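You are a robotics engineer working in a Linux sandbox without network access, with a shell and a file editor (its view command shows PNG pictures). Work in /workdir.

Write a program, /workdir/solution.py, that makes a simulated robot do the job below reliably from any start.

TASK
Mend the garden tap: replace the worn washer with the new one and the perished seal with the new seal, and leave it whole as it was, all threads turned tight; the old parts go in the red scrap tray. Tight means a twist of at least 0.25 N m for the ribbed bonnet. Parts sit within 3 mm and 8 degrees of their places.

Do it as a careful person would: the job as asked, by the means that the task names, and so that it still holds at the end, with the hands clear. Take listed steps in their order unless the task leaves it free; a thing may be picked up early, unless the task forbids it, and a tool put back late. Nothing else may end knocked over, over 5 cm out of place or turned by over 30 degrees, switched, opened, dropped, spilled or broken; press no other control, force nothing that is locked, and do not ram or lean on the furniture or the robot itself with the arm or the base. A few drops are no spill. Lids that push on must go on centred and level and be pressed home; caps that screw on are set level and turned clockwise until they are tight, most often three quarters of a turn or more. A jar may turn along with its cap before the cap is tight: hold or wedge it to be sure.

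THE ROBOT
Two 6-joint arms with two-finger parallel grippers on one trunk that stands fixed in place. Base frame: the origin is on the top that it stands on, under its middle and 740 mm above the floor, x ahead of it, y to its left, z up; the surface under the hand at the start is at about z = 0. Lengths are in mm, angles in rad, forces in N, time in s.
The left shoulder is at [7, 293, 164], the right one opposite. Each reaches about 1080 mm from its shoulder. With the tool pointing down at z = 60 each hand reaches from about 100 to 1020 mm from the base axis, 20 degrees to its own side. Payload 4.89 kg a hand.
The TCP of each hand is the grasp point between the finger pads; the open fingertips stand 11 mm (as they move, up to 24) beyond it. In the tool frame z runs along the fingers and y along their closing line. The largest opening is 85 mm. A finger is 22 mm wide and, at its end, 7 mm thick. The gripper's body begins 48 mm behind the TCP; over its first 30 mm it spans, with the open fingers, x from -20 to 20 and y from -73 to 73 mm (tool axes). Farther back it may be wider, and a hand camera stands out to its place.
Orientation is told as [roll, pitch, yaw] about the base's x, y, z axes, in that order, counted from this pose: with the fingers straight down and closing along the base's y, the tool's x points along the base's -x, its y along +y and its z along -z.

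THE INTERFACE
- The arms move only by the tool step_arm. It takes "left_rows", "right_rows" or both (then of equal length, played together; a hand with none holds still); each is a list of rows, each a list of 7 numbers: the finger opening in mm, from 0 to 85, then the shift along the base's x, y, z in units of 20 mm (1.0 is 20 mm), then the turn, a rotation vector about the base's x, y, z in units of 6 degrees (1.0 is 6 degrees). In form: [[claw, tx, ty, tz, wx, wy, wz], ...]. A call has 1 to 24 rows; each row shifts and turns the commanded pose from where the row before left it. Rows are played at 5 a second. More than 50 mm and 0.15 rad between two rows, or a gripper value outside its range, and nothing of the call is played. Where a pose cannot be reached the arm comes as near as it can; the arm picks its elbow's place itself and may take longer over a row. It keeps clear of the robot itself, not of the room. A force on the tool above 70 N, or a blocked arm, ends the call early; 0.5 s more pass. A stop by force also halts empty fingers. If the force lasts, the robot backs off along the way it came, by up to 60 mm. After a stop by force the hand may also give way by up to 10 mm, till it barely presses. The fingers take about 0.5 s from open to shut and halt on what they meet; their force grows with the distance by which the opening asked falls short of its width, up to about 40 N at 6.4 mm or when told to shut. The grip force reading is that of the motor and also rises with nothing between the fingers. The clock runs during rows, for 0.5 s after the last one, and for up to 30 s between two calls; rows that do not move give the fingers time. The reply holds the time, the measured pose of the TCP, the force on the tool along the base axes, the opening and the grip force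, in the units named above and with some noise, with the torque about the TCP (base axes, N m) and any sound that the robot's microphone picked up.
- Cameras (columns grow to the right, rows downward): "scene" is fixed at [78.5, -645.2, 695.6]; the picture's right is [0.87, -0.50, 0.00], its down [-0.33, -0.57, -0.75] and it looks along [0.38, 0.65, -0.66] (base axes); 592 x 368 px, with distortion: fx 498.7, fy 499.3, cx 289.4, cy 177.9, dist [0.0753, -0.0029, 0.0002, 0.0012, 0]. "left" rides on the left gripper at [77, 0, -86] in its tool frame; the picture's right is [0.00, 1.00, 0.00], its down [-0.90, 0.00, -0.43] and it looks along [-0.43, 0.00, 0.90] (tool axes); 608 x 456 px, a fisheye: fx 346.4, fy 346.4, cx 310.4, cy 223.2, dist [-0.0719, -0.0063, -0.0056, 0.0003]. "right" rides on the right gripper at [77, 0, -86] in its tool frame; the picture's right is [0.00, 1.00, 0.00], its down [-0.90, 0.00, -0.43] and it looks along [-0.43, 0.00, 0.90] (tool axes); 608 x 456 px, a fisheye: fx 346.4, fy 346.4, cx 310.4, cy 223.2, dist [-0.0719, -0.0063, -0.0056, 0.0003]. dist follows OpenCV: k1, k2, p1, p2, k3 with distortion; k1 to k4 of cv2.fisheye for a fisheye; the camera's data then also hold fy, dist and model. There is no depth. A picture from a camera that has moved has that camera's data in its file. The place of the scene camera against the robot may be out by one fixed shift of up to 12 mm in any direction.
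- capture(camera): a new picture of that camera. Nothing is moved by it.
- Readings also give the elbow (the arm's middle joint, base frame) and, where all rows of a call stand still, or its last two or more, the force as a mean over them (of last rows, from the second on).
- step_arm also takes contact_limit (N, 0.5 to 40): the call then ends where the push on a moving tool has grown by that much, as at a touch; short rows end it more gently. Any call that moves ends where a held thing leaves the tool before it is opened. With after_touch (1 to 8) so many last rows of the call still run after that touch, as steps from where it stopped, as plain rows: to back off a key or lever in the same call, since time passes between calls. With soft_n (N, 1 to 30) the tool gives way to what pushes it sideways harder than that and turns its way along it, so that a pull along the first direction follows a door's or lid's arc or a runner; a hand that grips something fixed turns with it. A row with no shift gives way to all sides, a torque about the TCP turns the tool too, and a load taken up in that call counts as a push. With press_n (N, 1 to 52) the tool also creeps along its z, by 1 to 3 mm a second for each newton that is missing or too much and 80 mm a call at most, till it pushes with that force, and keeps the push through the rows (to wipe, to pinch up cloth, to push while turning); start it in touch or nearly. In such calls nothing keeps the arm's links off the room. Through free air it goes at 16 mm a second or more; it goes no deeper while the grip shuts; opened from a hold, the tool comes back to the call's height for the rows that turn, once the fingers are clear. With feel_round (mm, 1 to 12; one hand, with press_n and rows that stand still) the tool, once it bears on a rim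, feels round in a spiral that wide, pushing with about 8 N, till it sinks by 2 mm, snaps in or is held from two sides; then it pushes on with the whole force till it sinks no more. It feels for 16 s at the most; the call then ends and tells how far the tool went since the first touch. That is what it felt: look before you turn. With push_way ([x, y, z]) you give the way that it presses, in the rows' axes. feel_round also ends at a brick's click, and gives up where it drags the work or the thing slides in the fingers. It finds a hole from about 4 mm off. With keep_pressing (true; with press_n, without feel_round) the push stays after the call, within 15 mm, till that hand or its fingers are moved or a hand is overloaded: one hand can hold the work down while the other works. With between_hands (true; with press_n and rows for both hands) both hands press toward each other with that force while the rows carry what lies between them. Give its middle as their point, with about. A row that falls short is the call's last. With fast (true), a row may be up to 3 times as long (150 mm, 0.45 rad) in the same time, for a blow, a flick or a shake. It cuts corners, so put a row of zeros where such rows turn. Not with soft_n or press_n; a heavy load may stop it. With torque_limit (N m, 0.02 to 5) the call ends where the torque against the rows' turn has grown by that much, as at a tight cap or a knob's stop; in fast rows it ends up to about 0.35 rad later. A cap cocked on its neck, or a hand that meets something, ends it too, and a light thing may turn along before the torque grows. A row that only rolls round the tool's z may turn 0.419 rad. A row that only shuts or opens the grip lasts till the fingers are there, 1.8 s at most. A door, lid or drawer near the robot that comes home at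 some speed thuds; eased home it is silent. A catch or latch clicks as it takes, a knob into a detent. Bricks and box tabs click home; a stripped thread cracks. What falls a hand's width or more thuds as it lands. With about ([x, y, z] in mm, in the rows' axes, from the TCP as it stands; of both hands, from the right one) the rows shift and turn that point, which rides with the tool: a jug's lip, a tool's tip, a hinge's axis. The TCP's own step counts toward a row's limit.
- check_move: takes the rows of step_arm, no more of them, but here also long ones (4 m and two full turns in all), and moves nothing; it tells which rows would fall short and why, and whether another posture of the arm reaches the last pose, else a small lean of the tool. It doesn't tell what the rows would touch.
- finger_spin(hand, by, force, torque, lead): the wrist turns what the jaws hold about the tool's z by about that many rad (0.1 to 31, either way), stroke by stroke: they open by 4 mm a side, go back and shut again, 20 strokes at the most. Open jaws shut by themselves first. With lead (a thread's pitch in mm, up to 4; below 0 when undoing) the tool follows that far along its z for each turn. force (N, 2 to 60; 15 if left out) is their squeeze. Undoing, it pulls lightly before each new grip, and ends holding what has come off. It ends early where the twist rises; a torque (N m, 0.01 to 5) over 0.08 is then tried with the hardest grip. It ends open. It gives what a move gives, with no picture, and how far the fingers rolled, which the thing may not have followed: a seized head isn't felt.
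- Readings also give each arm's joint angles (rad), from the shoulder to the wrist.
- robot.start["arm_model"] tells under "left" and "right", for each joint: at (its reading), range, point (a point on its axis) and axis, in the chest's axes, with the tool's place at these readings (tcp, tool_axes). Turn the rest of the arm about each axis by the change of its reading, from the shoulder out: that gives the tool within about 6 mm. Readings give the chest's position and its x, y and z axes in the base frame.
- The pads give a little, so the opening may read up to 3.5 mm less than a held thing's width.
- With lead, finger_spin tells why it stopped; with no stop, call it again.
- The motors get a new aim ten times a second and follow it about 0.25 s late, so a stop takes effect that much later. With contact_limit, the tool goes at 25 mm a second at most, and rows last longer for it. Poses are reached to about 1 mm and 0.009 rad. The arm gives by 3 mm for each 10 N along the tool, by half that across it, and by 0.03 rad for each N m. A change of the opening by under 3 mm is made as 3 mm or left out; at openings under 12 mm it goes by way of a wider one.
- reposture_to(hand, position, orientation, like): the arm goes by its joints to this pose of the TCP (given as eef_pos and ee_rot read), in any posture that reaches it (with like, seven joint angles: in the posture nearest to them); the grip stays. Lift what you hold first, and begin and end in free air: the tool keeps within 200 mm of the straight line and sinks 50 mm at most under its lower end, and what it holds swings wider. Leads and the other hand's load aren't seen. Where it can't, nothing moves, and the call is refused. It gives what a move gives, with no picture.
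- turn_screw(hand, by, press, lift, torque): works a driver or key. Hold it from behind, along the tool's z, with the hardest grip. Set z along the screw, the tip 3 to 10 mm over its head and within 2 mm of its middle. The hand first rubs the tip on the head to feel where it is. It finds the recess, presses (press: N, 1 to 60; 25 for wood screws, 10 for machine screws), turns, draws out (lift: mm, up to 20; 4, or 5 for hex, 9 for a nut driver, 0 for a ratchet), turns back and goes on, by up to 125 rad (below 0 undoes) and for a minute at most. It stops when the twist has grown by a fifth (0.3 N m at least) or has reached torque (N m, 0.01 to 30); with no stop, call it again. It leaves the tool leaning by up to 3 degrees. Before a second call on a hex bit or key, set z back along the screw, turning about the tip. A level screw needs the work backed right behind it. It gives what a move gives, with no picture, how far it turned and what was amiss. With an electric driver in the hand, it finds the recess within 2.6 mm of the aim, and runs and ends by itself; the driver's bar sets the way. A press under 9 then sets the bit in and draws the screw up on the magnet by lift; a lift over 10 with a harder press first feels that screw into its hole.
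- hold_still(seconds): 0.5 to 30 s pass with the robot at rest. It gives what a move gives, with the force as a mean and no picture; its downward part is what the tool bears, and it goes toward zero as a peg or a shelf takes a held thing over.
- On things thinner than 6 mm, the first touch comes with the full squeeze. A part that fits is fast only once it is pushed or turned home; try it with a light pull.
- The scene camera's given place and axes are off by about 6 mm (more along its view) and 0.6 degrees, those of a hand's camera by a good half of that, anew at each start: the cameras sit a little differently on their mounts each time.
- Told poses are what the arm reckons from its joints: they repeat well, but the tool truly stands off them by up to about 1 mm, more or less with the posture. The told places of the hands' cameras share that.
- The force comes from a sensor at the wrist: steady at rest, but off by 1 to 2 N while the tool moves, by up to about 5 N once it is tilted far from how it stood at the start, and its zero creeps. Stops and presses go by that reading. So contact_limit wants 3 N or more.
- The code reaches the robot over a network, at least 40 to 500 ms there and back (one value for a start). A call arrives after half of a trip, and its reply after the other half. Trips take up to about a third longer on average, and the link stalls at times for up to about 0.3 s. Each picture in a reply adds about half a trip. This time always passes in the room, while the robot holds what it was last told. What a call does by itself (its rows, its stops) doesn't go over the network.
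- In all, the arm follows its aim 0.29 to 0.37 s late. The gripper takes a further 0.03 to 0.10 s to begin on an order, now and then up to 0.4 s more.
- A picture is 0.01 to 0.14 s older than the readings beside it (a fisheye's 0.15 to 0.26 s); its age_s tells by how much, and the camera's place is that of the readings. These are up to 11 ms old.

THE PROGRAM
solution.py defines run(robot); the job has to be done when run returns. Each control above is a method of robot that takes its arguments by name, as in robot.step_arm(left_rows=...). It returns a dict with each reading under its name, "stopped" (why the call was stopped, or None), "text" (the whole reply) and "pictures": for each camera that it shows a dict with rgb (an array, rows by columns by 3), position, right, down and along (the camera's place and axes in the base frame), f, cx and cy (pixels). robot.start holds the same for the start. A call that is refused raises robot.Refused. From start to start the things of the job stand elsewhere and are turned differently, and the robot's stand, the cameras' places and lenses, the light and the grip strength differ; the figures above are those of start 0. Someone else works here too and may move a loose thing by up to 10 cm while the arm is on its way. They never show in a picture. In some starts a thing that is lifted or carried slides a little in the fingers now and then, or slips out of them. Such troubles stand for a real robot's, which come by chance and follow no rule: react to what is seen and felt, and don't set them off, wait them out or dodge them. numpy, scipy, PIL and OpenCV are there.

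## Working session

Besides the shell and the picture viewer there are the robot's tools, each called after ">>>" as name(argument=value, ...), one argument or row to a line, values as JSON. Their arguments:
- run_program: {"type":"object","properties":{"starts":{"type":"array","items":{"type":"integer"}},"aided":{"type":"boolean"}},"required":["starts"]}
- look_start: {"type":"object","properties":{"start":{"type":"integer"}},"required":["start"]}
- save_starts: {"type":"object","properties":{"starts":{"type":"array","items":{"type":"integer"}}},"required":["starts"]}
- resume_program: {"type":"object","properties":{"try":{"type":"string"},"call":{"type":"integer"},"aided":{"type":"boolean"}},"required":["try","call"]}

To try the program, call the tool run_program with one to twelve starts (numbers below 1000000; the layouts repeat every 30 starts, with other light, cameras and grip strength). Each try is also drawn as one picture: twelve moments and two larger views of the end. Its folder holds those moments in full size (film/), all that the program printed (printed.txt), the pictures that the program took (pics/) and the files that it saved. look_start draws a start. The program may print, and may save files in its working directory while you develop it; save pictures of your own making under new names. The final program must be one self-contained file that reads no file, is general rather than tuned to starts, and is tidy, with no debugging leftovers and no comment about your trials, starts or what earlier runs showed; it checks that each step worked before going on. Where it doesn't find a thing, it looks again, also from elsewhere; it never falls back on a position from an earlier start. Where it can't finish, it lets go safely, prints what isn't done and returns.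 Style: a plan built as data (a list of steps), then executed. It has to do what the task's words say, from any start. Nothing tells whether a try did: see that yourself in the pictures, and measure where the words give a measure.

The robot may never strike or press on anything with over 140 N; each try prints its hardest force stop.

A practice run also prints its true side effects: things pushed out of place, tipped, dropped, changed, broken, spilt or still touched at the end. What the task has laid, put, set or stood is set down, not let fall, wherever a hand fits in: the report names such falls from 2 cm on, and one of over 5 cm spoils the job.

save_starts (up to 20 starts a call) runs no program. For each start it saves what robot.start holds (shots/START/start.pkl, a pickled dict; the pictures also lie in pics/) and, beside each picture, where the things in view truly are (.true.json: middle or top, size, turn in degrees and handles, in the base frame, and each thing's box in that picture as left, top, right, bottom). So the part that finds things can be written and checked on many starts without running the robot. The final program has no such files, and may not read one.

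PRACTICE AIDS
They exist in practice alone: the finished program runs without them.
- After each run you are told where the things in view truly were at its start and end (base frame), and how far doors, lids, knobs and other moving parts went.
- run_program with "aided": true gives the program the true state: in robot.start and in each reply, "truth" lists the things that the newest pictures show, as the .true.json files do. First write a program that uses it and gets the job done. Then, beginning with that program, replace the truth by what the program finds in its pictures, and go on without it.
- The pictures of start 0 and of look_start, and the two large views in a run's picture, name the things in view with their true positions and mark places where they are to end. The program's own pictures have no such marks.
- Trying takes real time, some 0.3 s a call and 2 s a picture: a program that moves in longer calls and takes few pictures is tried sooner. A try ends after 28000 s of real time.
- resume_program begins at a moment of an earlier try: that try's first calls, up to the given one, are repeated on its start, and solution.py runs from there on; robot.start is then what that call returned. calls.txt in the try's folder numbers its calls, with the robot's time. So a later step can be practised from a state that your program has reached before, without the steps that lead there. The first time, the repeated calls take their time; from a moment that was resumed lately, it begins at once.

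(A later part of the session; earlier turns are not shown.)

View /workdir/v/a.png

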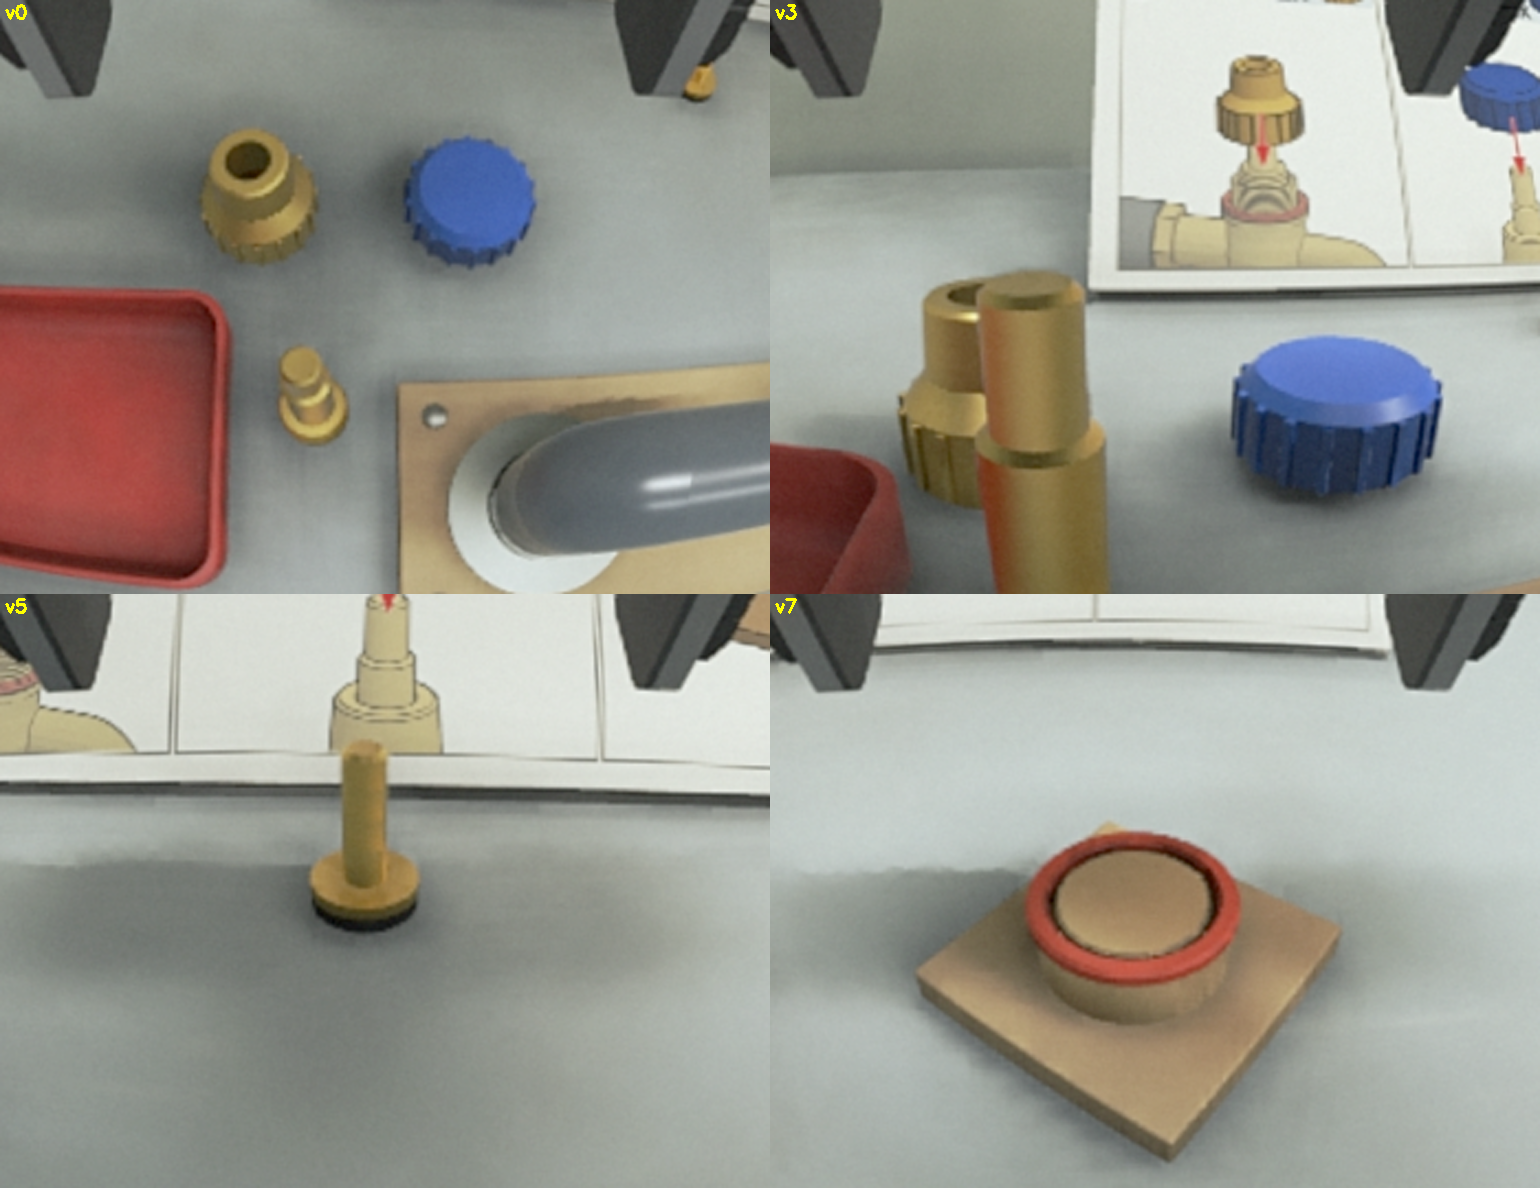

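```bash
cd /workdir; ls; ls dev; cat dev/base.py
```

```text
dev
pics
runs
shots
solution.py
start0
v
base.py
crop.py
e1.py
e10.py
e11.py
e12.py
e13.py
e14.py
e15.py
e16.py
e2.py
e3.py
e4.py
e5.py
e6.py
e7.py
e8.py
e9.py
lay.py
m1.py
m10.py
m11.py
m12.py
m13.py
m14.py
m15.py
m2.py
m3.py
m4.py
m5.py
m6.py
m7.py
m8.py
m9.py
mont.py
import numpy as np, cv2, pickle, os, time
from scipy.spatial.transform import Rotation as Rot
np.set_printoptions(suppress=True,precision=3,linewidth=200)
R0=np.diag([-1.,1.,-1.])
def rpy(r,p,y): return Rot.from_euler('xyz',[r,p,y])
LOG=open('log.txt','a',buffering=1)
def P(*a): print(*a,file=LOG)
class Arm:
    def __init__(s,robot,side):
        s.r=robot; s.side=side; s.upd(robot.start); s.claw=85 if s.width>80 else 0
        s.cp=s.pos.copy(); s.cr=s.rot
    def upd(s,d):
        s.last=d; s.pos=np.array(d[s.side+'_eef_pos']); s.rot=Rot.from_euler('xyz',d[s.side+'_ee_rot'])
        s.width=d[s.side+'_width']; s.force=np.array(d[s.side+'_wrist_force']); s.torque=np.array(d[s.side+'_torque'])
    def log(s,tag=''):
        d=s.last
        P(tag,'t',d['time'],s.pos,'F',s.force,'Tz',s.torque[2],'w',s.width,'gf',d[s.side+'_finger_force'],(d['stopped'] or '')[:60])
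        ex=[l for l in d['text'].split('\n') if not l.startswith(('left_','right_','time','chest')) and 'allow a turn' not in l]
        ex=[l for l in ex if not l.startswith('stopped')]
        if ex: P('     ',ex)
    def rows(s,rows,tag='',**k):
        d=s.r.step_arm(**{s.side+'_rows':[[float(x) for x in r] for r in rows]},**k); s.upd(d); s.log(tag); return d
    def go(s,p=None,rot=None,claw=None,step=30,astep=0.13,tag='go',extra=0,**k):
        if claw is not None: s.claw=claw
        p=s.cp if p is None else np.array(p,float); rot=s.cr if rot is None else rot
        dp=p-s.cp; dr=(rot*s.cr.inv()).as_rotvec()
        n=max(1,int(np.ceil(max(np.linalg.norm(dp)/step,np.linalg.norm(dr)/astep))))
        rows=[[s.claw,*(dp/n/20),*(dr/n/np.radians(6))]]*n+[[s.claw,0,0,0,0,0,0]]*extra
        while rows:
            d=s.rows(rows[:24],tag,**k); rows=rows[24:]
            if d['stopped']: 
                s.sync(); return d
        s.cp=p; s.cr=rot
        return d
    def sync(s): s.cp=s.pos.copy(); s.cr=s.rot
    def grip(s,w,n=3,tag='grip'):
        s.claw=w; return s.rows([[w,0,0,0,0,0,0]]*n,tag)
    def shot(s,name,cam=None):
        cam=cam or s.side
        d=s.r.capture(camera=cam); p=d['pictures'][cam]
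        pickle.dump({'pic':p,'truth':d.get('truth'),'pos':s.pos,'rot':s.rot.as_matrix(),'width':s.width},open(name+'.pkl','wb'))
        cv2.imwrite(name+'.png',p['rgb'][...,::-1]); return p
def truth(d): return {t['name']:t for t in d.get('truth',[])}
def tr(robot,names=None,cam='scene'):
    T=truth(robot.capture(camera=cam))
    P('   TRUTH',[(n,t.get('centre'),t.get('yaw'),t.get('tilt'),t.get('foot_top_z')) for n,t in T.items() if (names is None or any(k in n for k in names))]); return T
def spin(A,**k):
    d=A.r.finger_spin(hand=A.side,**k); A.upd(d); A.log('spin'); A.sync(); print({k:v for k,v in d.items() if not k.startswith(('left','right','chest','text','truth','pictures'))}); return d
def roll(A,ang,dz=0,step=0.4,tag='roll',extra=0,**k):
    n=int(np.ceil(abs(ang)/step)); 
    if dz: n=int(np.ceil(abs(ang)/min(step,0.14))) if k.pop('slow',False) else n
    rows=[[A.claw,0,0,dz/n/20,0,0,ang/n/np.radians(6)]]*n+[[A.claw,0,0,0,0,0,0]]*extra
    while rows:
        d=A.rows(rows[:24],tag,**k); rows=rows[24:]
        if d['stopped']: A.sync(); return d
    A.cp=A.cp+[0,0,dz]; A.cr=rpy(0,0,ang)*A.cr
    return d
def fine(A,p,n=3):
    p=np.array(p,float); A.go(p)
    for i in range(n):
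        e=p-A.pos
        if np.abs(e[:2]).max()<0.25: break
        A.go(A.cp+[e[0],e[1],0],tag='fine')
def down(A,z,step=2,lim=3,tag='down'):
    A.go([A.cp[0],A.cp[1],z],step=step,contact_limit=lim,tag=tag)
def up(A,z,step=20,**k): A.go([A.cp[0],A.cp[1],z],step=step,**k)
def side(A,name):
    A.go([230,-50,200],rpy(0,-0.8,0),claw=85); A.go([240,-50,120]); A.shot(name); A.go([230,-50,200])
def st(robot,A,tag,names,shot=None):
    A.shot(shot or 'tmp'); T={t['name']:t for t in pickle.load(open((shot or 'tmp')+'.pkl','rb'))['truth']}
    P('ST',tag,A.pos,'F',A.force,'w',A.width,'gf',A.last['right_finger_force'],[(n,t.get('centre'),t.get('yaw'),t.get('tilt')) for n,t in T.items() if any(k in n for k in names)],(A.last['stopped'] or '')[30:50]); return T
def Y(a): return rpy(0,0,a)
def turn_to(A,yaw0,yaw1,**k): return roll(A,yaw1-yaw0,**k)
def park(robot,A,p,z,open_,zt=250):
    up(A,zt,30); A.go([p[0],p[1],zt],Y(0),step=40); up(A,z+8,30); down(A,z-8,1.5); P('ST parked',A.pos); A.grip(open_,2); up(A,230,40)
import json,glob
def layout(robot):
    T0=truth(robot.start)
    for s in range(30):
        T={}
        for f in sorted(glob.glob(f'/workdir/shots/{s}/pics/*.true.json')):
            for t in json.load(open(f))['things']: T[t['name']]=t
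        if np.allclose(T['garden tap leaflet']['centre'],T0['garden tap leaflet']['centre'],atol=1): return s,T
def pick_yaw(p,tap,cands=(0,-1.57,1.57)):
    def seg(q):
        y=np.clip(q[1],tap[1]-60,tap[1]+110); return np.hypot(q[0]-tap[0],q[1]-y)
    def sc(a):
        c,s=np.cos(a),np.sin(a); return min(seg(p[:2]+np.array([-c,-s])*85)-25,seg(p[:2]+np.array([-s,c])*55),seg(p[:2]-np.array([-s,c])*55),70-abs(a))
    return max(cands,key=sc)
def setup(robot):
    T=truth(robot.start); A=Arm(robot,'right'); L=Arm(robot,'left'); A.claw=25
    L.go([L.pos[0],L.pos[1],650],step=49)
    A.go([330,-150,330],step=45); T.update(truth(robot.capture(camera='right')))
    return A,T
def washer_to_boss(robot,A,T):
    c=np.array(T['new seal']['centre']); w=np.array(T['new washer']['centre']); tap=np.array(T['blue handwheel']['centre'])
    a=pick_yaw(w,tap); b=pick_yaw(c,tap)
    A.go([w[0],w[1],240],Y(a),step=45); A.go([w[0],w[1],44],step=45); A.grip(0,1); up(A,240,49); A.go([c[0],c[1],240],Y(b),step=45); A.go([c[0],c[1],70],step=45); down(A,60,1); A.grip(20,1)
    return c,b

def path(A,poses,tag='path',extra=0,**k):
    rows=[];p,r=A.cp,A.cr
    for q,s in poses:
        rows.append([A.claw,*((np.array(q)-p)/20),*((s*r.inv()).as_rotvec()/np.radians(6))]); p,r=np.array(q,float),s
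    rows+=[[A.claw,0,0,0,0,0,0]]*extra
    d=A.rows(rows,tag,**k)
    if d['stopped']: A.sync()
    else: A.cp,A.cr=p,r
    return d
def perch(robot,A,c,S,k,tilt=25,cz=100.5,cx=2.4,zend=99):
    # low side toward +y
    A.go([c[0],c[1],140],Y(-1.57),claw=46); up(A,109.8); A.grip(33,3); w=A.width
    h=19.8; up(A,cz+h,3)
    ps=[]
    for t in np.linspace(0,1,7)[1:]:
        R=rpy(-np.radians(tilt)*t,0,0); ps.append((np.array([c[0],c[1]+cx*t*t,cz])+R.apply([0,0,h]),R*Y(-1.57)))
    path(A,ps,extra=1); st(robot,A,f'tilted w0={w}',S,f'p{k}a')
    A.go(A.cp+[0,0,zend-cz],extra=1); A.grip(44,2); T=st(robot,A,'released',S,f'p{k}b'); up(A,150)
    return T
def wall(robot,A,c,S,k,off=4.5,op=28,dz=0.5):
    A.go([c[0],c[1]-off,150],Y(0),claw=op); up(A,130); down(A,120,1); z=A.pos[2]; st(robot,A,'rim',S,f'w{k}a'); up(A,z+dz); A.grip(0,3); st(robot,A,'wall',S,f'w{k}b')
    up(A,150,5); return st(robot,A,'lifted',S,f'w{k}c')

def axis(a): return np.array([np.cos(a),np.sin(a),0.])
def strip(A,yaw):
    d=axis(yaw+np.pi/2); tip=A.cp-[0,0,24]; r0=A.cr; ps=[]
    for a in (0.1,0.2,0.3,0.3):
        R=Rot.from_rotvec(d*a); ps.append((tip+[0,0,11*np.sin(a)+0.5]+R.apply([0,0,24]),R*r0))
    path(A,ps)
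def press(robot,A,c,S,k,op=31):
    A.go([c[0],c[1],150],Y(0),claw=op); up(A,127); down(A,110,2,lim=8); t=st(robot,A,'pressed',S,f'r{k}d'); up(A,150); return t
```

```bash
cd /workdir; cat dev/m1.py; echo ------; cat dev/m11.py; echo ------; cat dev/m12.py; echo -----; cat dev/m13.py; echo -----; cat dev/m14.py; echo ----; cat dev/m15.py
```

```text
def st(robot,A,tag,names,shot=None):
    A.shot(shot or 'tmp'); T={t['name']:t for t in pickle.load(open((shot or 'tmp')+'.pkl','rb'))['truth']}
    P('ST',tag,A.pos,'F',A.force,'w',A.width,'gf',A.last['right_finger_force'],[(n,t.get('centre'),t.get('yaw'),t.get('tilt')) for n,t in T.items() if any(k in n for k in names)],(A.last['stopped'] or '')[30:50]); return T
def Y(a): return rpy(0,0,a)
def turn_to(A,yaw0,yaw1,**k): return roll(A,yaw1-yaw0,**k)
def park(robot,A,p,z,open_,zt=250):
    up(A,zt,30); A.go([p[0],p[1],zt],Y(0),step=40); up(A,z+8,30); down(A,z-8,1.5); P('ST parked',A.pos); A.grip(open_,2); up(A,230,40)
def run(robot):
    T=truth(robot.start); c=np.array(T['blue handwheel']['centre'][:2])
    A=Arm(robot,'right'); L=Arm(robot,'left')
    L.go([L.pos[0],L.pos[1],650],step=45)
    A.go([c[0],c[1],330],step=45); 
    for i,(yaw,off) in enumerate([(0,(0,2)),(-1.57,(-1,0))]):
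        A.go([c[0]+off[0],c[1]+off[1],205],Y(yaw),claw=60); up(A,163); A.grip(60,3); P('ST open',A.pos,A.force); A.grip(38,4);P('ST light',A.pos,A.force,A.width); A.grip(0,4); P('ST shut',A.pos,A.force,A.width); A.grip(60,2)
    A.go([c[0],c[1],163]); A.grip(0); up(A,178,3); P('ST',A.last['text'][-80:])
    park(robot,A,(370,60),23,60)
    A.go([c[0],c[1],230],Y(-1.57),claw=55,step=40); up(A,117,30); roll(A,-0.4)
    z=117
    for i in range(6):
        A.grip(0,1); up(A,z+1.5); roll(A,5.2,dz=5.2*0.318,extra=2); z+=5.2*0.318; P('ST stroke',A.pos,A.force,A.torque)
        if i>=3 and A.force[2]>-3.5:
            d=A.go(A.cp+[0,0,4],extra=2); P('ST pull',A.pos,A.force)
            if A.force[2]>-5: break
        A.grip(50,1); up(A,z); roll(A,-5.2)
    up(A,190,10); up(A,215); roll(A,-3.23); park(robot,A,(370,130),25.7,55)
    A.go([c[0],c[1],230],Y(-1.57),claw=30,step=40); up(A,150,30); A.grip(0); up(A,190,10)
    park(robot,A,(300,110),55,30)
    A.go([c[0],c[1],230],Y(-1.57),claw=48,step=40); up(A,160,30)
    st(robot,A,'stripped',['seal','washer','spindle','bonnet','wheel'],'stripped')
    for k,yo in enumerate((0,0.13,0.26,0.39)):
        A.go([c[0],c[1],A.cp[2]],Y(-1.57+yo)); up(A,104); A.grip(40,2); A.grip(34,3); w=A.width; A.go(A.cp+[0,0,3],extra=2); st(robot,A,f'yaw{yo} w{w}',['perish']); up(A,104); A.grip(48,2)
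    up(A,160); A.shot('end')
------
def run(robot):
    A=Arm(robot,'right'); A.claw=0; c=np.array([268.,-50.]); S=['perish']; blk=np.array([307.,-209.]); tray=np.array([288.,200.])
    A.grip(15,2); strip(A,0); up(A,60,10); st(robot,A,'tray',S,'t1'); A.go([A.cp[0],A.cp[1],200],Y(0),step=45)
    S=['new seal','bobb','worn']; ya=np.radians(83); yw=np.radians(8); hi=axis(yw+np.pi/2); r=np.array([*blk,21])
    A.go([blk[0],blk[1],200],Y(ya),claw=46,step=45); up(A,38,45); A.grip(33,3); st(robot,A,'gripped',S)
    up(A,42.5,2); A.go(A.cp-4*hi,step=2,extra=1); st(robot,A,'shifted',S,'b1'); A.grip(44,2); T=st(robot,A,'released',S,'b2'); up(A,100)
    A.go([blk[0],blk[1],100],claw=22); up(A,66,45); A.grip(0,2); up(A,80,5); T=st(robot,A,'washer off',S,'b3'); up(A,200,40); A.go([tray[0],tray[1]+25,200],Y(0),step=45); up(A,54,45); down(A,40,1); A.grip(20,2); up(A,200,45)
    r=np.array(T['new seal']['centre']); A.go([blk[0],blk[1],200],Y(yw),step=45)
    q=r+14*hi
    A.go([q[0],q[1],60],Y(yw),claw=17); up(A,50,45); down(A,40,1); up(A,A.pos[2]+0.3); A.grip(0,3); st(robot,A,'wall',S,'b4'); up(A,80,5); t=st(robot,A,'lifted',S,'b5')['new seal']
    if A.width<2: return
    S=['new seal','new washer']; up(A,200,40); A.go([c[0],c[1]+14,200],Y(0),step=45); up(A,150)
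    A.go(A.cp,rpy(np.radians(20-t['tilt']),0,0)*Y(0),extra=1); t=st(robot,A,'aimed',S,'h0')['new seal']; e=np.array(t['centre'])-A.pos
    A.go([c[0]-e[0],c[1]-e[1]-2.5,150]); up(A,108-e[2]); down(A,110,1); st(robot,A,'on rim',S,'h1')
    A.go(A.cp+[0,1,0],extra=1); st(robot,A,'pulled',S,'h2'); A.grip(13,2); st(robot,A,'let go',S,'h3'); up(A,150); st(robot,A,'hung',S,'h4')
    A.go([c[0],c[1],200],Y(0)); A.go([427,-39,200],claw=22,step=45); up(A,44,45); A.grip(0,2); up(A,200,40); A.go([c[0],c[1],200],step=45); up(A,156); st(robot,A,'washer over',S,'i0'); down(A,125,2); st(robot,A,'washer in',S,'i1'); A.grip(20,2); up(A,170); t=st(robot,A,'washer left',S,'i2')['new seal']
    for k in range(2):
        if t['tilt']<3: break
        r=np.array(t['centre'],float); th=np.radians(t['tilt']); R=rpy(th,0,0); h=16
        A.go(r+R.apply([0,0,55]),R*Y(1.57),claw=46); A.go(r+R.apply([0,0,h])); A.grip(33,3); st(robot,A,'settle grip',S,f's{k}0'); ps=[]
        for u in np.linspace(0,1,7):
            R=rpy(th*(1-u),0,0); ps.append((np.array([c[0],c[1]+(r[1]-c[1])*(1-u)**2,r[2]+1+2*u])+R.apply([0,0,h]),R*Y(1.57)))
        path(A,ps,extra=1); st(robot,A,'level',S,f's{k}1'); down(A,104,2,lim=5); st(robot,A,'lowered',S,f's{k}2'); A.grip(44,2); t=st(robot,A,'released',S,f's{k}3')['new seal']; up(A,150)
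    press(robot,A,c,S,0)
    S=['spindle','bonnet','wheel']
    up(A,230); A.go([300,110,230],claw=30,step=45); up(A,55.5,45); A.grip(0,2); up(A,230,40); A.go([c[0],c[1],230],Y(-1.57),step=45); up(A,182); st(robot,A,'spindle over',S,'j0'); down(A,144,2,lim=4); st(robot,A,'spindle in',S,'j1'); A.grip(26,2); up(A,230); st(robot,A,'spindle left',S,'j2')
    A.go([368,129,230],Y(0),claw=55,step=45); up(A,24.5,45); A.grip(0,2); up(A,230,40); A.go([c[0],c[1],230],step=45); roll(A,3.23); up(A,185); st(robot,A,'bonnet over',S,'k0'); up(A,150,5,contact_limit=5); down(A,110,2,lim=4); st(robot,A,'bonnet on',S,'k1')
------
def run(robot):
    A=Arm(robot,'right'); A.claw=0; c=np.array([268.,-50.]); S=['spindle','bonnet','wheel','new seal']
    yaw=3.23; z=A.pos[2]-1.0; up(A,z)
    for i in range(7):
        fast=A.pos[2]>118.8
        d=roll(A,-5.2,dz=-5.2*0.318,step=0.4 if fast else 0.22,extra=1,torque_limit=0.12); st(robot,A,f'stroke Tz={A.torque[2]} rot={A.last["right_ee_rot"]}',S)
        if d['stopped']: P('ST',d['text'][-300:]); break
        z=A.cp[2]; A.grip(50,1); roll(A,5.2); A.grip(0,1)
    A.grip(0,3); P('ST rest',A.torque,A.last['right_ee_rot'])
    for i in range(8):
        d=roll(A,-0.12,step=0.02,extra=2,torque_limit=0.3); st(robot,A,f'tighten Tz={A.torque[2]} rot={A.last["right_ee_rot"]}',S)
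        if abs(A.torque[2])>0.45: break
    A.grip(0,5); P('ST rest',A.torque,A.last['right_ee_rot']); A.grip(52,2); st(robot,A,'open',S,'k2'); up(A,230); roll(A,-A.rot.as_euler('xyz')[2])
    A.go([367,60,230],Y(0),claw=60,step=45); up(A,30,45); down(A,15,2); up(A,A.pos[2]+1); A.grip(0,2); st(robot,A,'wheel held',S); up(A,230,40); A.go([c[0],c[1],230],Y(-1.57),step=45); up(A,185); st(robot,A,'wheel over',S,'l0'); down(A,150,2,lim=4); st(robot,A,'wheel on',S,'l1')
    for i in range(8):
        up(A,A.cp[2]-2.5,extra=2); st(robot,A,'push',S); P('ST',[l for l in A.last['text'].split('\n') if 'heard' in l])
        if A.force[2]>35: break
    A.sync(); A.go(A.cp+[0,0,2],extra=2); st(robot,A,'pull',S);  A.go(A.cp+[0,0,2],extra=2); st(robot,A,'pull',S); A.grip(60,2); up(A,230); st(robot,A,'end',S,'end')
-----
def run(robot):
    A=Arm(robot,'right'); A.claw=0; c=np.array([268.,-50.]); S=['bonnet']
    def sample(tag,n=5):
        ts=[]
        for i in range(n):
            d=robot.hold_still(seconds=0.5); A.upd(d); ts.append(A.torque)
        ts=np.array(ts); P('ST',tag,'yaw',A.last['right_ee_rot'][2],'Tz',ts[:,2],'Txy',np.abs(ts[:,:2]).max(),'w',A.width,'gf',A.last['right_finger_force'],[l for l in d['text'].split('\n') if 'heard' in l or 'mean' in l])
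    sample('full'); A.grip(50,2); sample('open',2); A.grip(34,3); sample('soft'); 
    A.grip(50,2); A.go([c[0],c[1],117],Y(0.3),extra=1); A.grip(34,3); sample('soft regrip'); A.grip(0,2); sample('full regrip')
    for i in range(10):
        A.rows([[0,0,0,0,0,0,-0.015/np.radians(6)]]); sample(f'turn {-(i+1)*0.015:.3f}',3)
        if abs(A.torque[2])>0.9: break
    st(robot,A,'after',S); A.grip(50,2); A.sync(); st(robot,A,'open',S)
    A.go([c[0],c[1],117],Y(0.3),extra=1)
    d=robot.finger_spin(hand='right',by=1.0,force=30,torque=0.4,lead=2); A.upd(d); A.sync(); P('ST spin',[l for l in d['text'].split('\n') if not l.startswith(('left','chest'))],{k:v for k,v in d.items() if not k.startswith(('left','right','chest','text','truth','pictures'))}); st(robot,A,'spun',S)
    A.claw=50; A.go([c[0],c[1],117],Y(0.3),extra=1); A.grip(0,2)
    for i in range(6):
        A.rows([[0,0,0,0,0,0,0.012/np.radians(6)]]); sample(f'back {(i+1)*0.012:.3f}',3)
    st(robot,A,'after',S)
    d=robot.finger_spin(hand='right',by=1.0,force=30,torque=0.4,lead=2); A.upd(d); A.sync(); P('ST spin',[l for l in d['text'].split('\n') if not l.startswith(('left','chest'))]); st(robot,A,'spun',S)
    A.claw=55; A.grip(55,1); up(A,230); roll(A,-A.rot.as_euler('xyz')[2]); S=['wheel','spindle']
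    A.go([367,60,230],Y(0),claw=60,step=45); up(A,30,45); up(A,23,extra=1); A.grip(0,2); st(robot,A,'wheel held',S); up(A,230,40); A.go([c[0],c[1],230],Y(-1.57),step=45); up(A,185); down(A,150,2,lim=10); st(robot,A,'wheel on',S,'l1')
    for i in range(10):
        up(A,A.cp[2]-2.5,extra=2); h=[l for l in A.last['text'].split('\n') if 'heard' in l]; st(robot,A,f'push {h}',S)
        if A.force[2]>48: break
    A.grip(60,2); A.sync(); st(robot,A,'open',S); A.go([c[0],c[1],163],extra=1); A.grip(0,2)
    for i in range(4):
        up(A,A.cp[2]+1.2,extra=2); h=[l for l in A.last['text'].split('\n') if 'heard' in l]; st(robot,A,f'pull {h}',S)
    A.grip(60,2); up(A,230); st(robot,A,'end',S,'end')
-----
def run(robot):
    A=Arm(robot,'right'); A.claw=0; c=np.array([268.,-50.]); S=['bonnet']
    def sample(tag,n=3):
        ts=[A.torque]
        for i in range(n-1):
            d=robot.hold_still(seconds=0.5); A.upd(d); ts.append(A.torque)
        ts=np.array(ts); P('ST',tag,'yaw',A.last['right_ee_rot'][2],'Tz',ts[:,2],'Txy',np.abs(ts[:,:2]).max(),'F',A.force,'w',A.width)
    roll(A,-3.3,dz=-1.05,extra=1); sample('near'); st(robot,A,'near',S)
    for i in range(30):
        d=roll(A,-0.05,dz=-0.016); h=[l for l in d['text'].split('\n') if 'heard' in l]; sample(f'{i} {h}',2)
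        if i%5==4: st(robot,A,'..',S)
    st(robot,A,'end',S)
    for i in range(3):
        d=roll(A,0.3,step=0.3); sample('back',2); st(robot,A,'back',S)
----
def run(robot):
    A=Arm(robot,'right'); A.claw=85
    up(A,230); A.go([300,0,230],Y(0),step=45)
    k=0
    for p,r in [((330,95,150),Y(0)),((330,95,230),Y(0)),((335,100,110),rpy(0,-0.7,0)),((350,95,70),rpy(0,-0.9,0))]:
        A.go(p,r,extra=1); A.shot(f'v{k}'); k+=1
    A.go([335,100,130],rpy(0,-0.5,0)); A.go([335,100,200],Y(0)); A.go([420,-39,200])
    for p,r in [((427,-39,110),Y(0)),((420,-39,60),rpy(0,-0.6,0))]:
        A.go(p,r,extra=1); A.shot(f'v{k}'); k+=1
    A.go([420,-39,200],Y(0)); A.go([307,-209,200]);
    for p,r in [((307,-209,110),Y(0)),((315,-209,60),rpy(0,-0.7,0))]:
        A.go(p,r,extra=1); A.shot(f'v{k}'); k+=1
```

```bash
cd /workdir; cat dev/mont.py dev/crop.py dev/lay.py; ls runs/040_start0 runs/036_start0; python dev/mont.py v/a.png 3 1 1 runs/040_start0/v0.png runs/040_start0/v1.png runs/040_start0/v4.png runs/040_start0/v6.png runs/036_start0/j0.png runs/036_start0/k0.png; python dev/lay.py
```

```text
import sys,cv2,numpy as np
# usage: mont.py out cols scale rot files...
out,cols,sc,rot=sys.argv[1],int(sys.argv[2]),float(sys.argv[3]),int(sys.argv[4])
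ims=[]
for f in sys.argv[5:]:
    im=cv2.imread(f)
    if im is None: print('missing',f); continue
    if rot: im=im[::-1,::-1].copy()
    im=cv2.resize(im,None,fx=sc,fy=sc,interpolation=cv2.INTER_CUBIC if sc>1 else cv2.INTER_AREA)
    cv2.putText(im,f.split('/')[-1][:-4],(5,18),0,0.6,(0,255,255),2); ims.append(im)
H=max(i.shape[0] for i in ims);W=max(i.shape[1] for i in ims)
ims=[cv2.copyMakeBorder(i,0,H-i.shape[0],0,W-i.shape[1],0) for i in ims]
while len(ims)%cols: ims.append(np.zeros_like(ims[0]))
cv2.imwrite(out,np.vstack([np.hstack(ims[i:i+cols]) for i in range(0,len(ims),cols)]))
import sys,cv2,numpy as np
# crop.py out cols scale x0 y0 x1 y1 files (coords in the 180-turned picture)
out,cols,sc=sys.argv[1],int(sys.argv[2]),float(sys.argv[3]); x0,y0,x1,y1=map(int,sys.argv[4:8]); ims=[]
for f in sys.argv[8:]:
    im=cv2.imread(f)
    if im is None: print('missing',f); continue
    im=im[::-1,::-1][y0:y1,x0:x1].copy()
    im=(255*(im/255.)**0.7).astype(np.uint8)
    im=cv2.resize(im,None,fx=sc,fy=sc,interpolation=cv2.INTER_CUBIC)
    cv2.putText(im,f.split('/')[-1][:-4],(5,18),0,0.6,(0,255,255),2); ims.append(im)
while len(ims)%cols: ims.append(np.zeros_like(ims[0]))
cv2.imwrite(out,np.vstack([np.hstack(ims[i:i+cols]) for i in range(0,len(ims),cols)]))
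import json,glob
L={}
for s in range(30):
    T={}
    for f in sorted(glob.glob(f'/workdir/shots/{s}/pics/*.true.json')):
        for t in json.load(open(f))['things']: T[t['name']]=t
    L[s]=T
if __name__=='__main__':
    for s,T in L.items():
        g=lambda n:(tuple(int(v) for v in T[n]['centre'][:2]),int(T[n]['yaw'])) if n in T else None
        print(s,'tap',g('blue handwheel'),'wa',g('new washer'),'blk',g('single bobbin block'),'tray',g('red scrap tray'),'leaf',g('garden tap leaflet'))
runs/036_start0:
b1.pkl
b1.png
b2.pkl
b2.png
b3.pkl
b3.png
b4.pkl
b4.png
b5.pkl
b5.png
calls.txt
film
film.png
h0.pkl
h0.png
h1.pkl
h1.png
h2.pkl
h2.png
h3.pkl
h3.png
h4.pkl
h4.png
i0.pkl
i0.png
i1.pkl
i1.png
i2.pkl
i2.png
j0.pkl
j0.png
j1.pkl
j1.png
j2.pkl
j2.png
k0.pkl
k0.png
k1.pkl
k1.png
log.txt
pics
printed.txt
r0d.pkl
r0d.png
s00.pkl
s00.png
s01.pkl
s01.png
s02.pkl
s02.png
s03.pkl
s03.png
solution.py
t1.pkl
t1.png
tmp.pkl
tmp.png

runs/040_start0:
calls.txt
film
film.png
log.txt
pics
printed.txt
solution.py
v0.pkl
v0.png
v1.pkl
v1.png
v2.pkl
v2.png
v3.pkl
v3.png
v4.pkl
v4.png
v5.pkl
v5.png
v6.pkl
v6.png
v7.pkl
v7.png
0 tap ((268, -50), -90) wa ((427, -39), 81) blk ((307, -209), -127) tray ((288, 200), -90) leaf ((560, -97), -92)
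1 tap ((268, -100), -90) wa ((309, -267), 117) blk ((431, -147), -117) tray None leaf ((636, -38), -95)
2 tap ((268, -50), -90) wa ((378, -118), -77) blk None tray ((288, 200), -90) leaf ((527, -91), -96)
3 tap ((218, -100), -90) wa ((141, -212), 104) blk None tray None leaf ((513, -85), -94)
4 tap ((268, -50), -90) wa ((242, -179), -129) blk ((355, -220), -68) tray None leaf ((596, 81), -82)
5 tap ((268, -100), -90) wa ((347, -120), 162) blk None tray None leaf ((566, -129), -107)
6 tap ((218, 0), -90) wa ((254, -135), -52) blk None tray ((238, 250), -90) leaf ((427, 108), -93)
7 tap ((218, -50), -90) wa ((237, -224), 35) blk ((349, -84), -97) tray ((238, 200), -90) leaf ((534, 54), -95)
8 tap ((268, 0), -90) wa ((48, -92), -116) blk None tray ((288, 250), -90) leaf ((534, -80), -103)
9 tap ((168, -50), -90) wa ((235, -278), -43) blk None tray None leaf ((386, -188), -93)
10 tap ((268, -50), -90) wa ((179, -56), 91) blk ((282, -223), -98) tray ((288, 200), -90) leaf ((524, -55), -86)
11 tap ((218, -50), -90) wa ((53, -80), -63) blk ((382, -150), -93) tray None leaf ((579, -71), -96)
12 tap ((268, 0), -90) wa ((359, -17), -109) blk ((387, -167), -63) tray None leaf ((598, 31), -94)
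13 tap ((268, -50), -90) wa ((353, -29), 37) blk None tray ((288, 200), -90) leaf ((504, -183), -93)
14 tap ((268, 0), -90) wa ((472, -76), 128) blk ((305, -138), -90) tray None leaf ((611, -72), -87)
15 tap ((268, -150), -90) wa ((186, -113), 81) blk ((338, -335), -106) tray ((288, 100), -90) leaf ((578, -227), -77)
16 tap ((168, -50), -90) wa ((284, -44), 87) blk None tray None leaf ((503, -80), -83)
17 tap ((218, -50), -90) wa ((94, -210), -29) blk None tray None leaf ((502, -177), -96)
18 tap ((268, 0), -90) wa ((108, -96), -71) blk ((357, -189), -102) tray None leaf ((544, 98), -88)
19 tap ((268, -150), -90) wa ((369, -114), -168) blk None tray None leaf ((556, -256), -99)
20 tap ((268, -50), -90) wa ((369, -137), 108) blk None tray None leaf ((615, -89), -84)
21 tap ((218, 50), -90) wa ((247, -236), -34) blk ((262, -102), -108) tray None leaf ((487, 31), -97)
22 tap ((268, -150), -90) wa ((170, -126), -101) blk ((381, -221), -103) tray ((288, 100), -90) leaf ((552, -155), -90)
23 tap ((268, 50), -90) wa ((136, -169), 34) blk ((307, -70), -68) tray None leaf ((552, 52), -108)
24 tap ((218, -100), -90) wa ((216, -247), -41) blk None tray None leaf ((493, 18), -98)
25 tap ((268, -50), -90) wa ((178, -83), 116) blk ((222, -191), -123) tray None leaf ((608, -48), -102)
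26 tap ((218, -100), -90) wa ((318, 2), -125) blk None tray None leaf ((548, -19), -97)
27 tap ((268, -50), -90) wa ((356, -76), -112) blk ((309, -214), -123) tray None leaf ((574, 0), -85)
28 tap ((268, -50), -90) wa ((184, -303), -76) blk ((442, -105), -52) tray ((288, 200), -90) leaf ((619, -91), -91)
29 tap ((218, -150), -90) wa ((397, -203), 33) blk ((238, -329), -128) tray ((311, -141), 85) leaf ((578, -84), -82)
```

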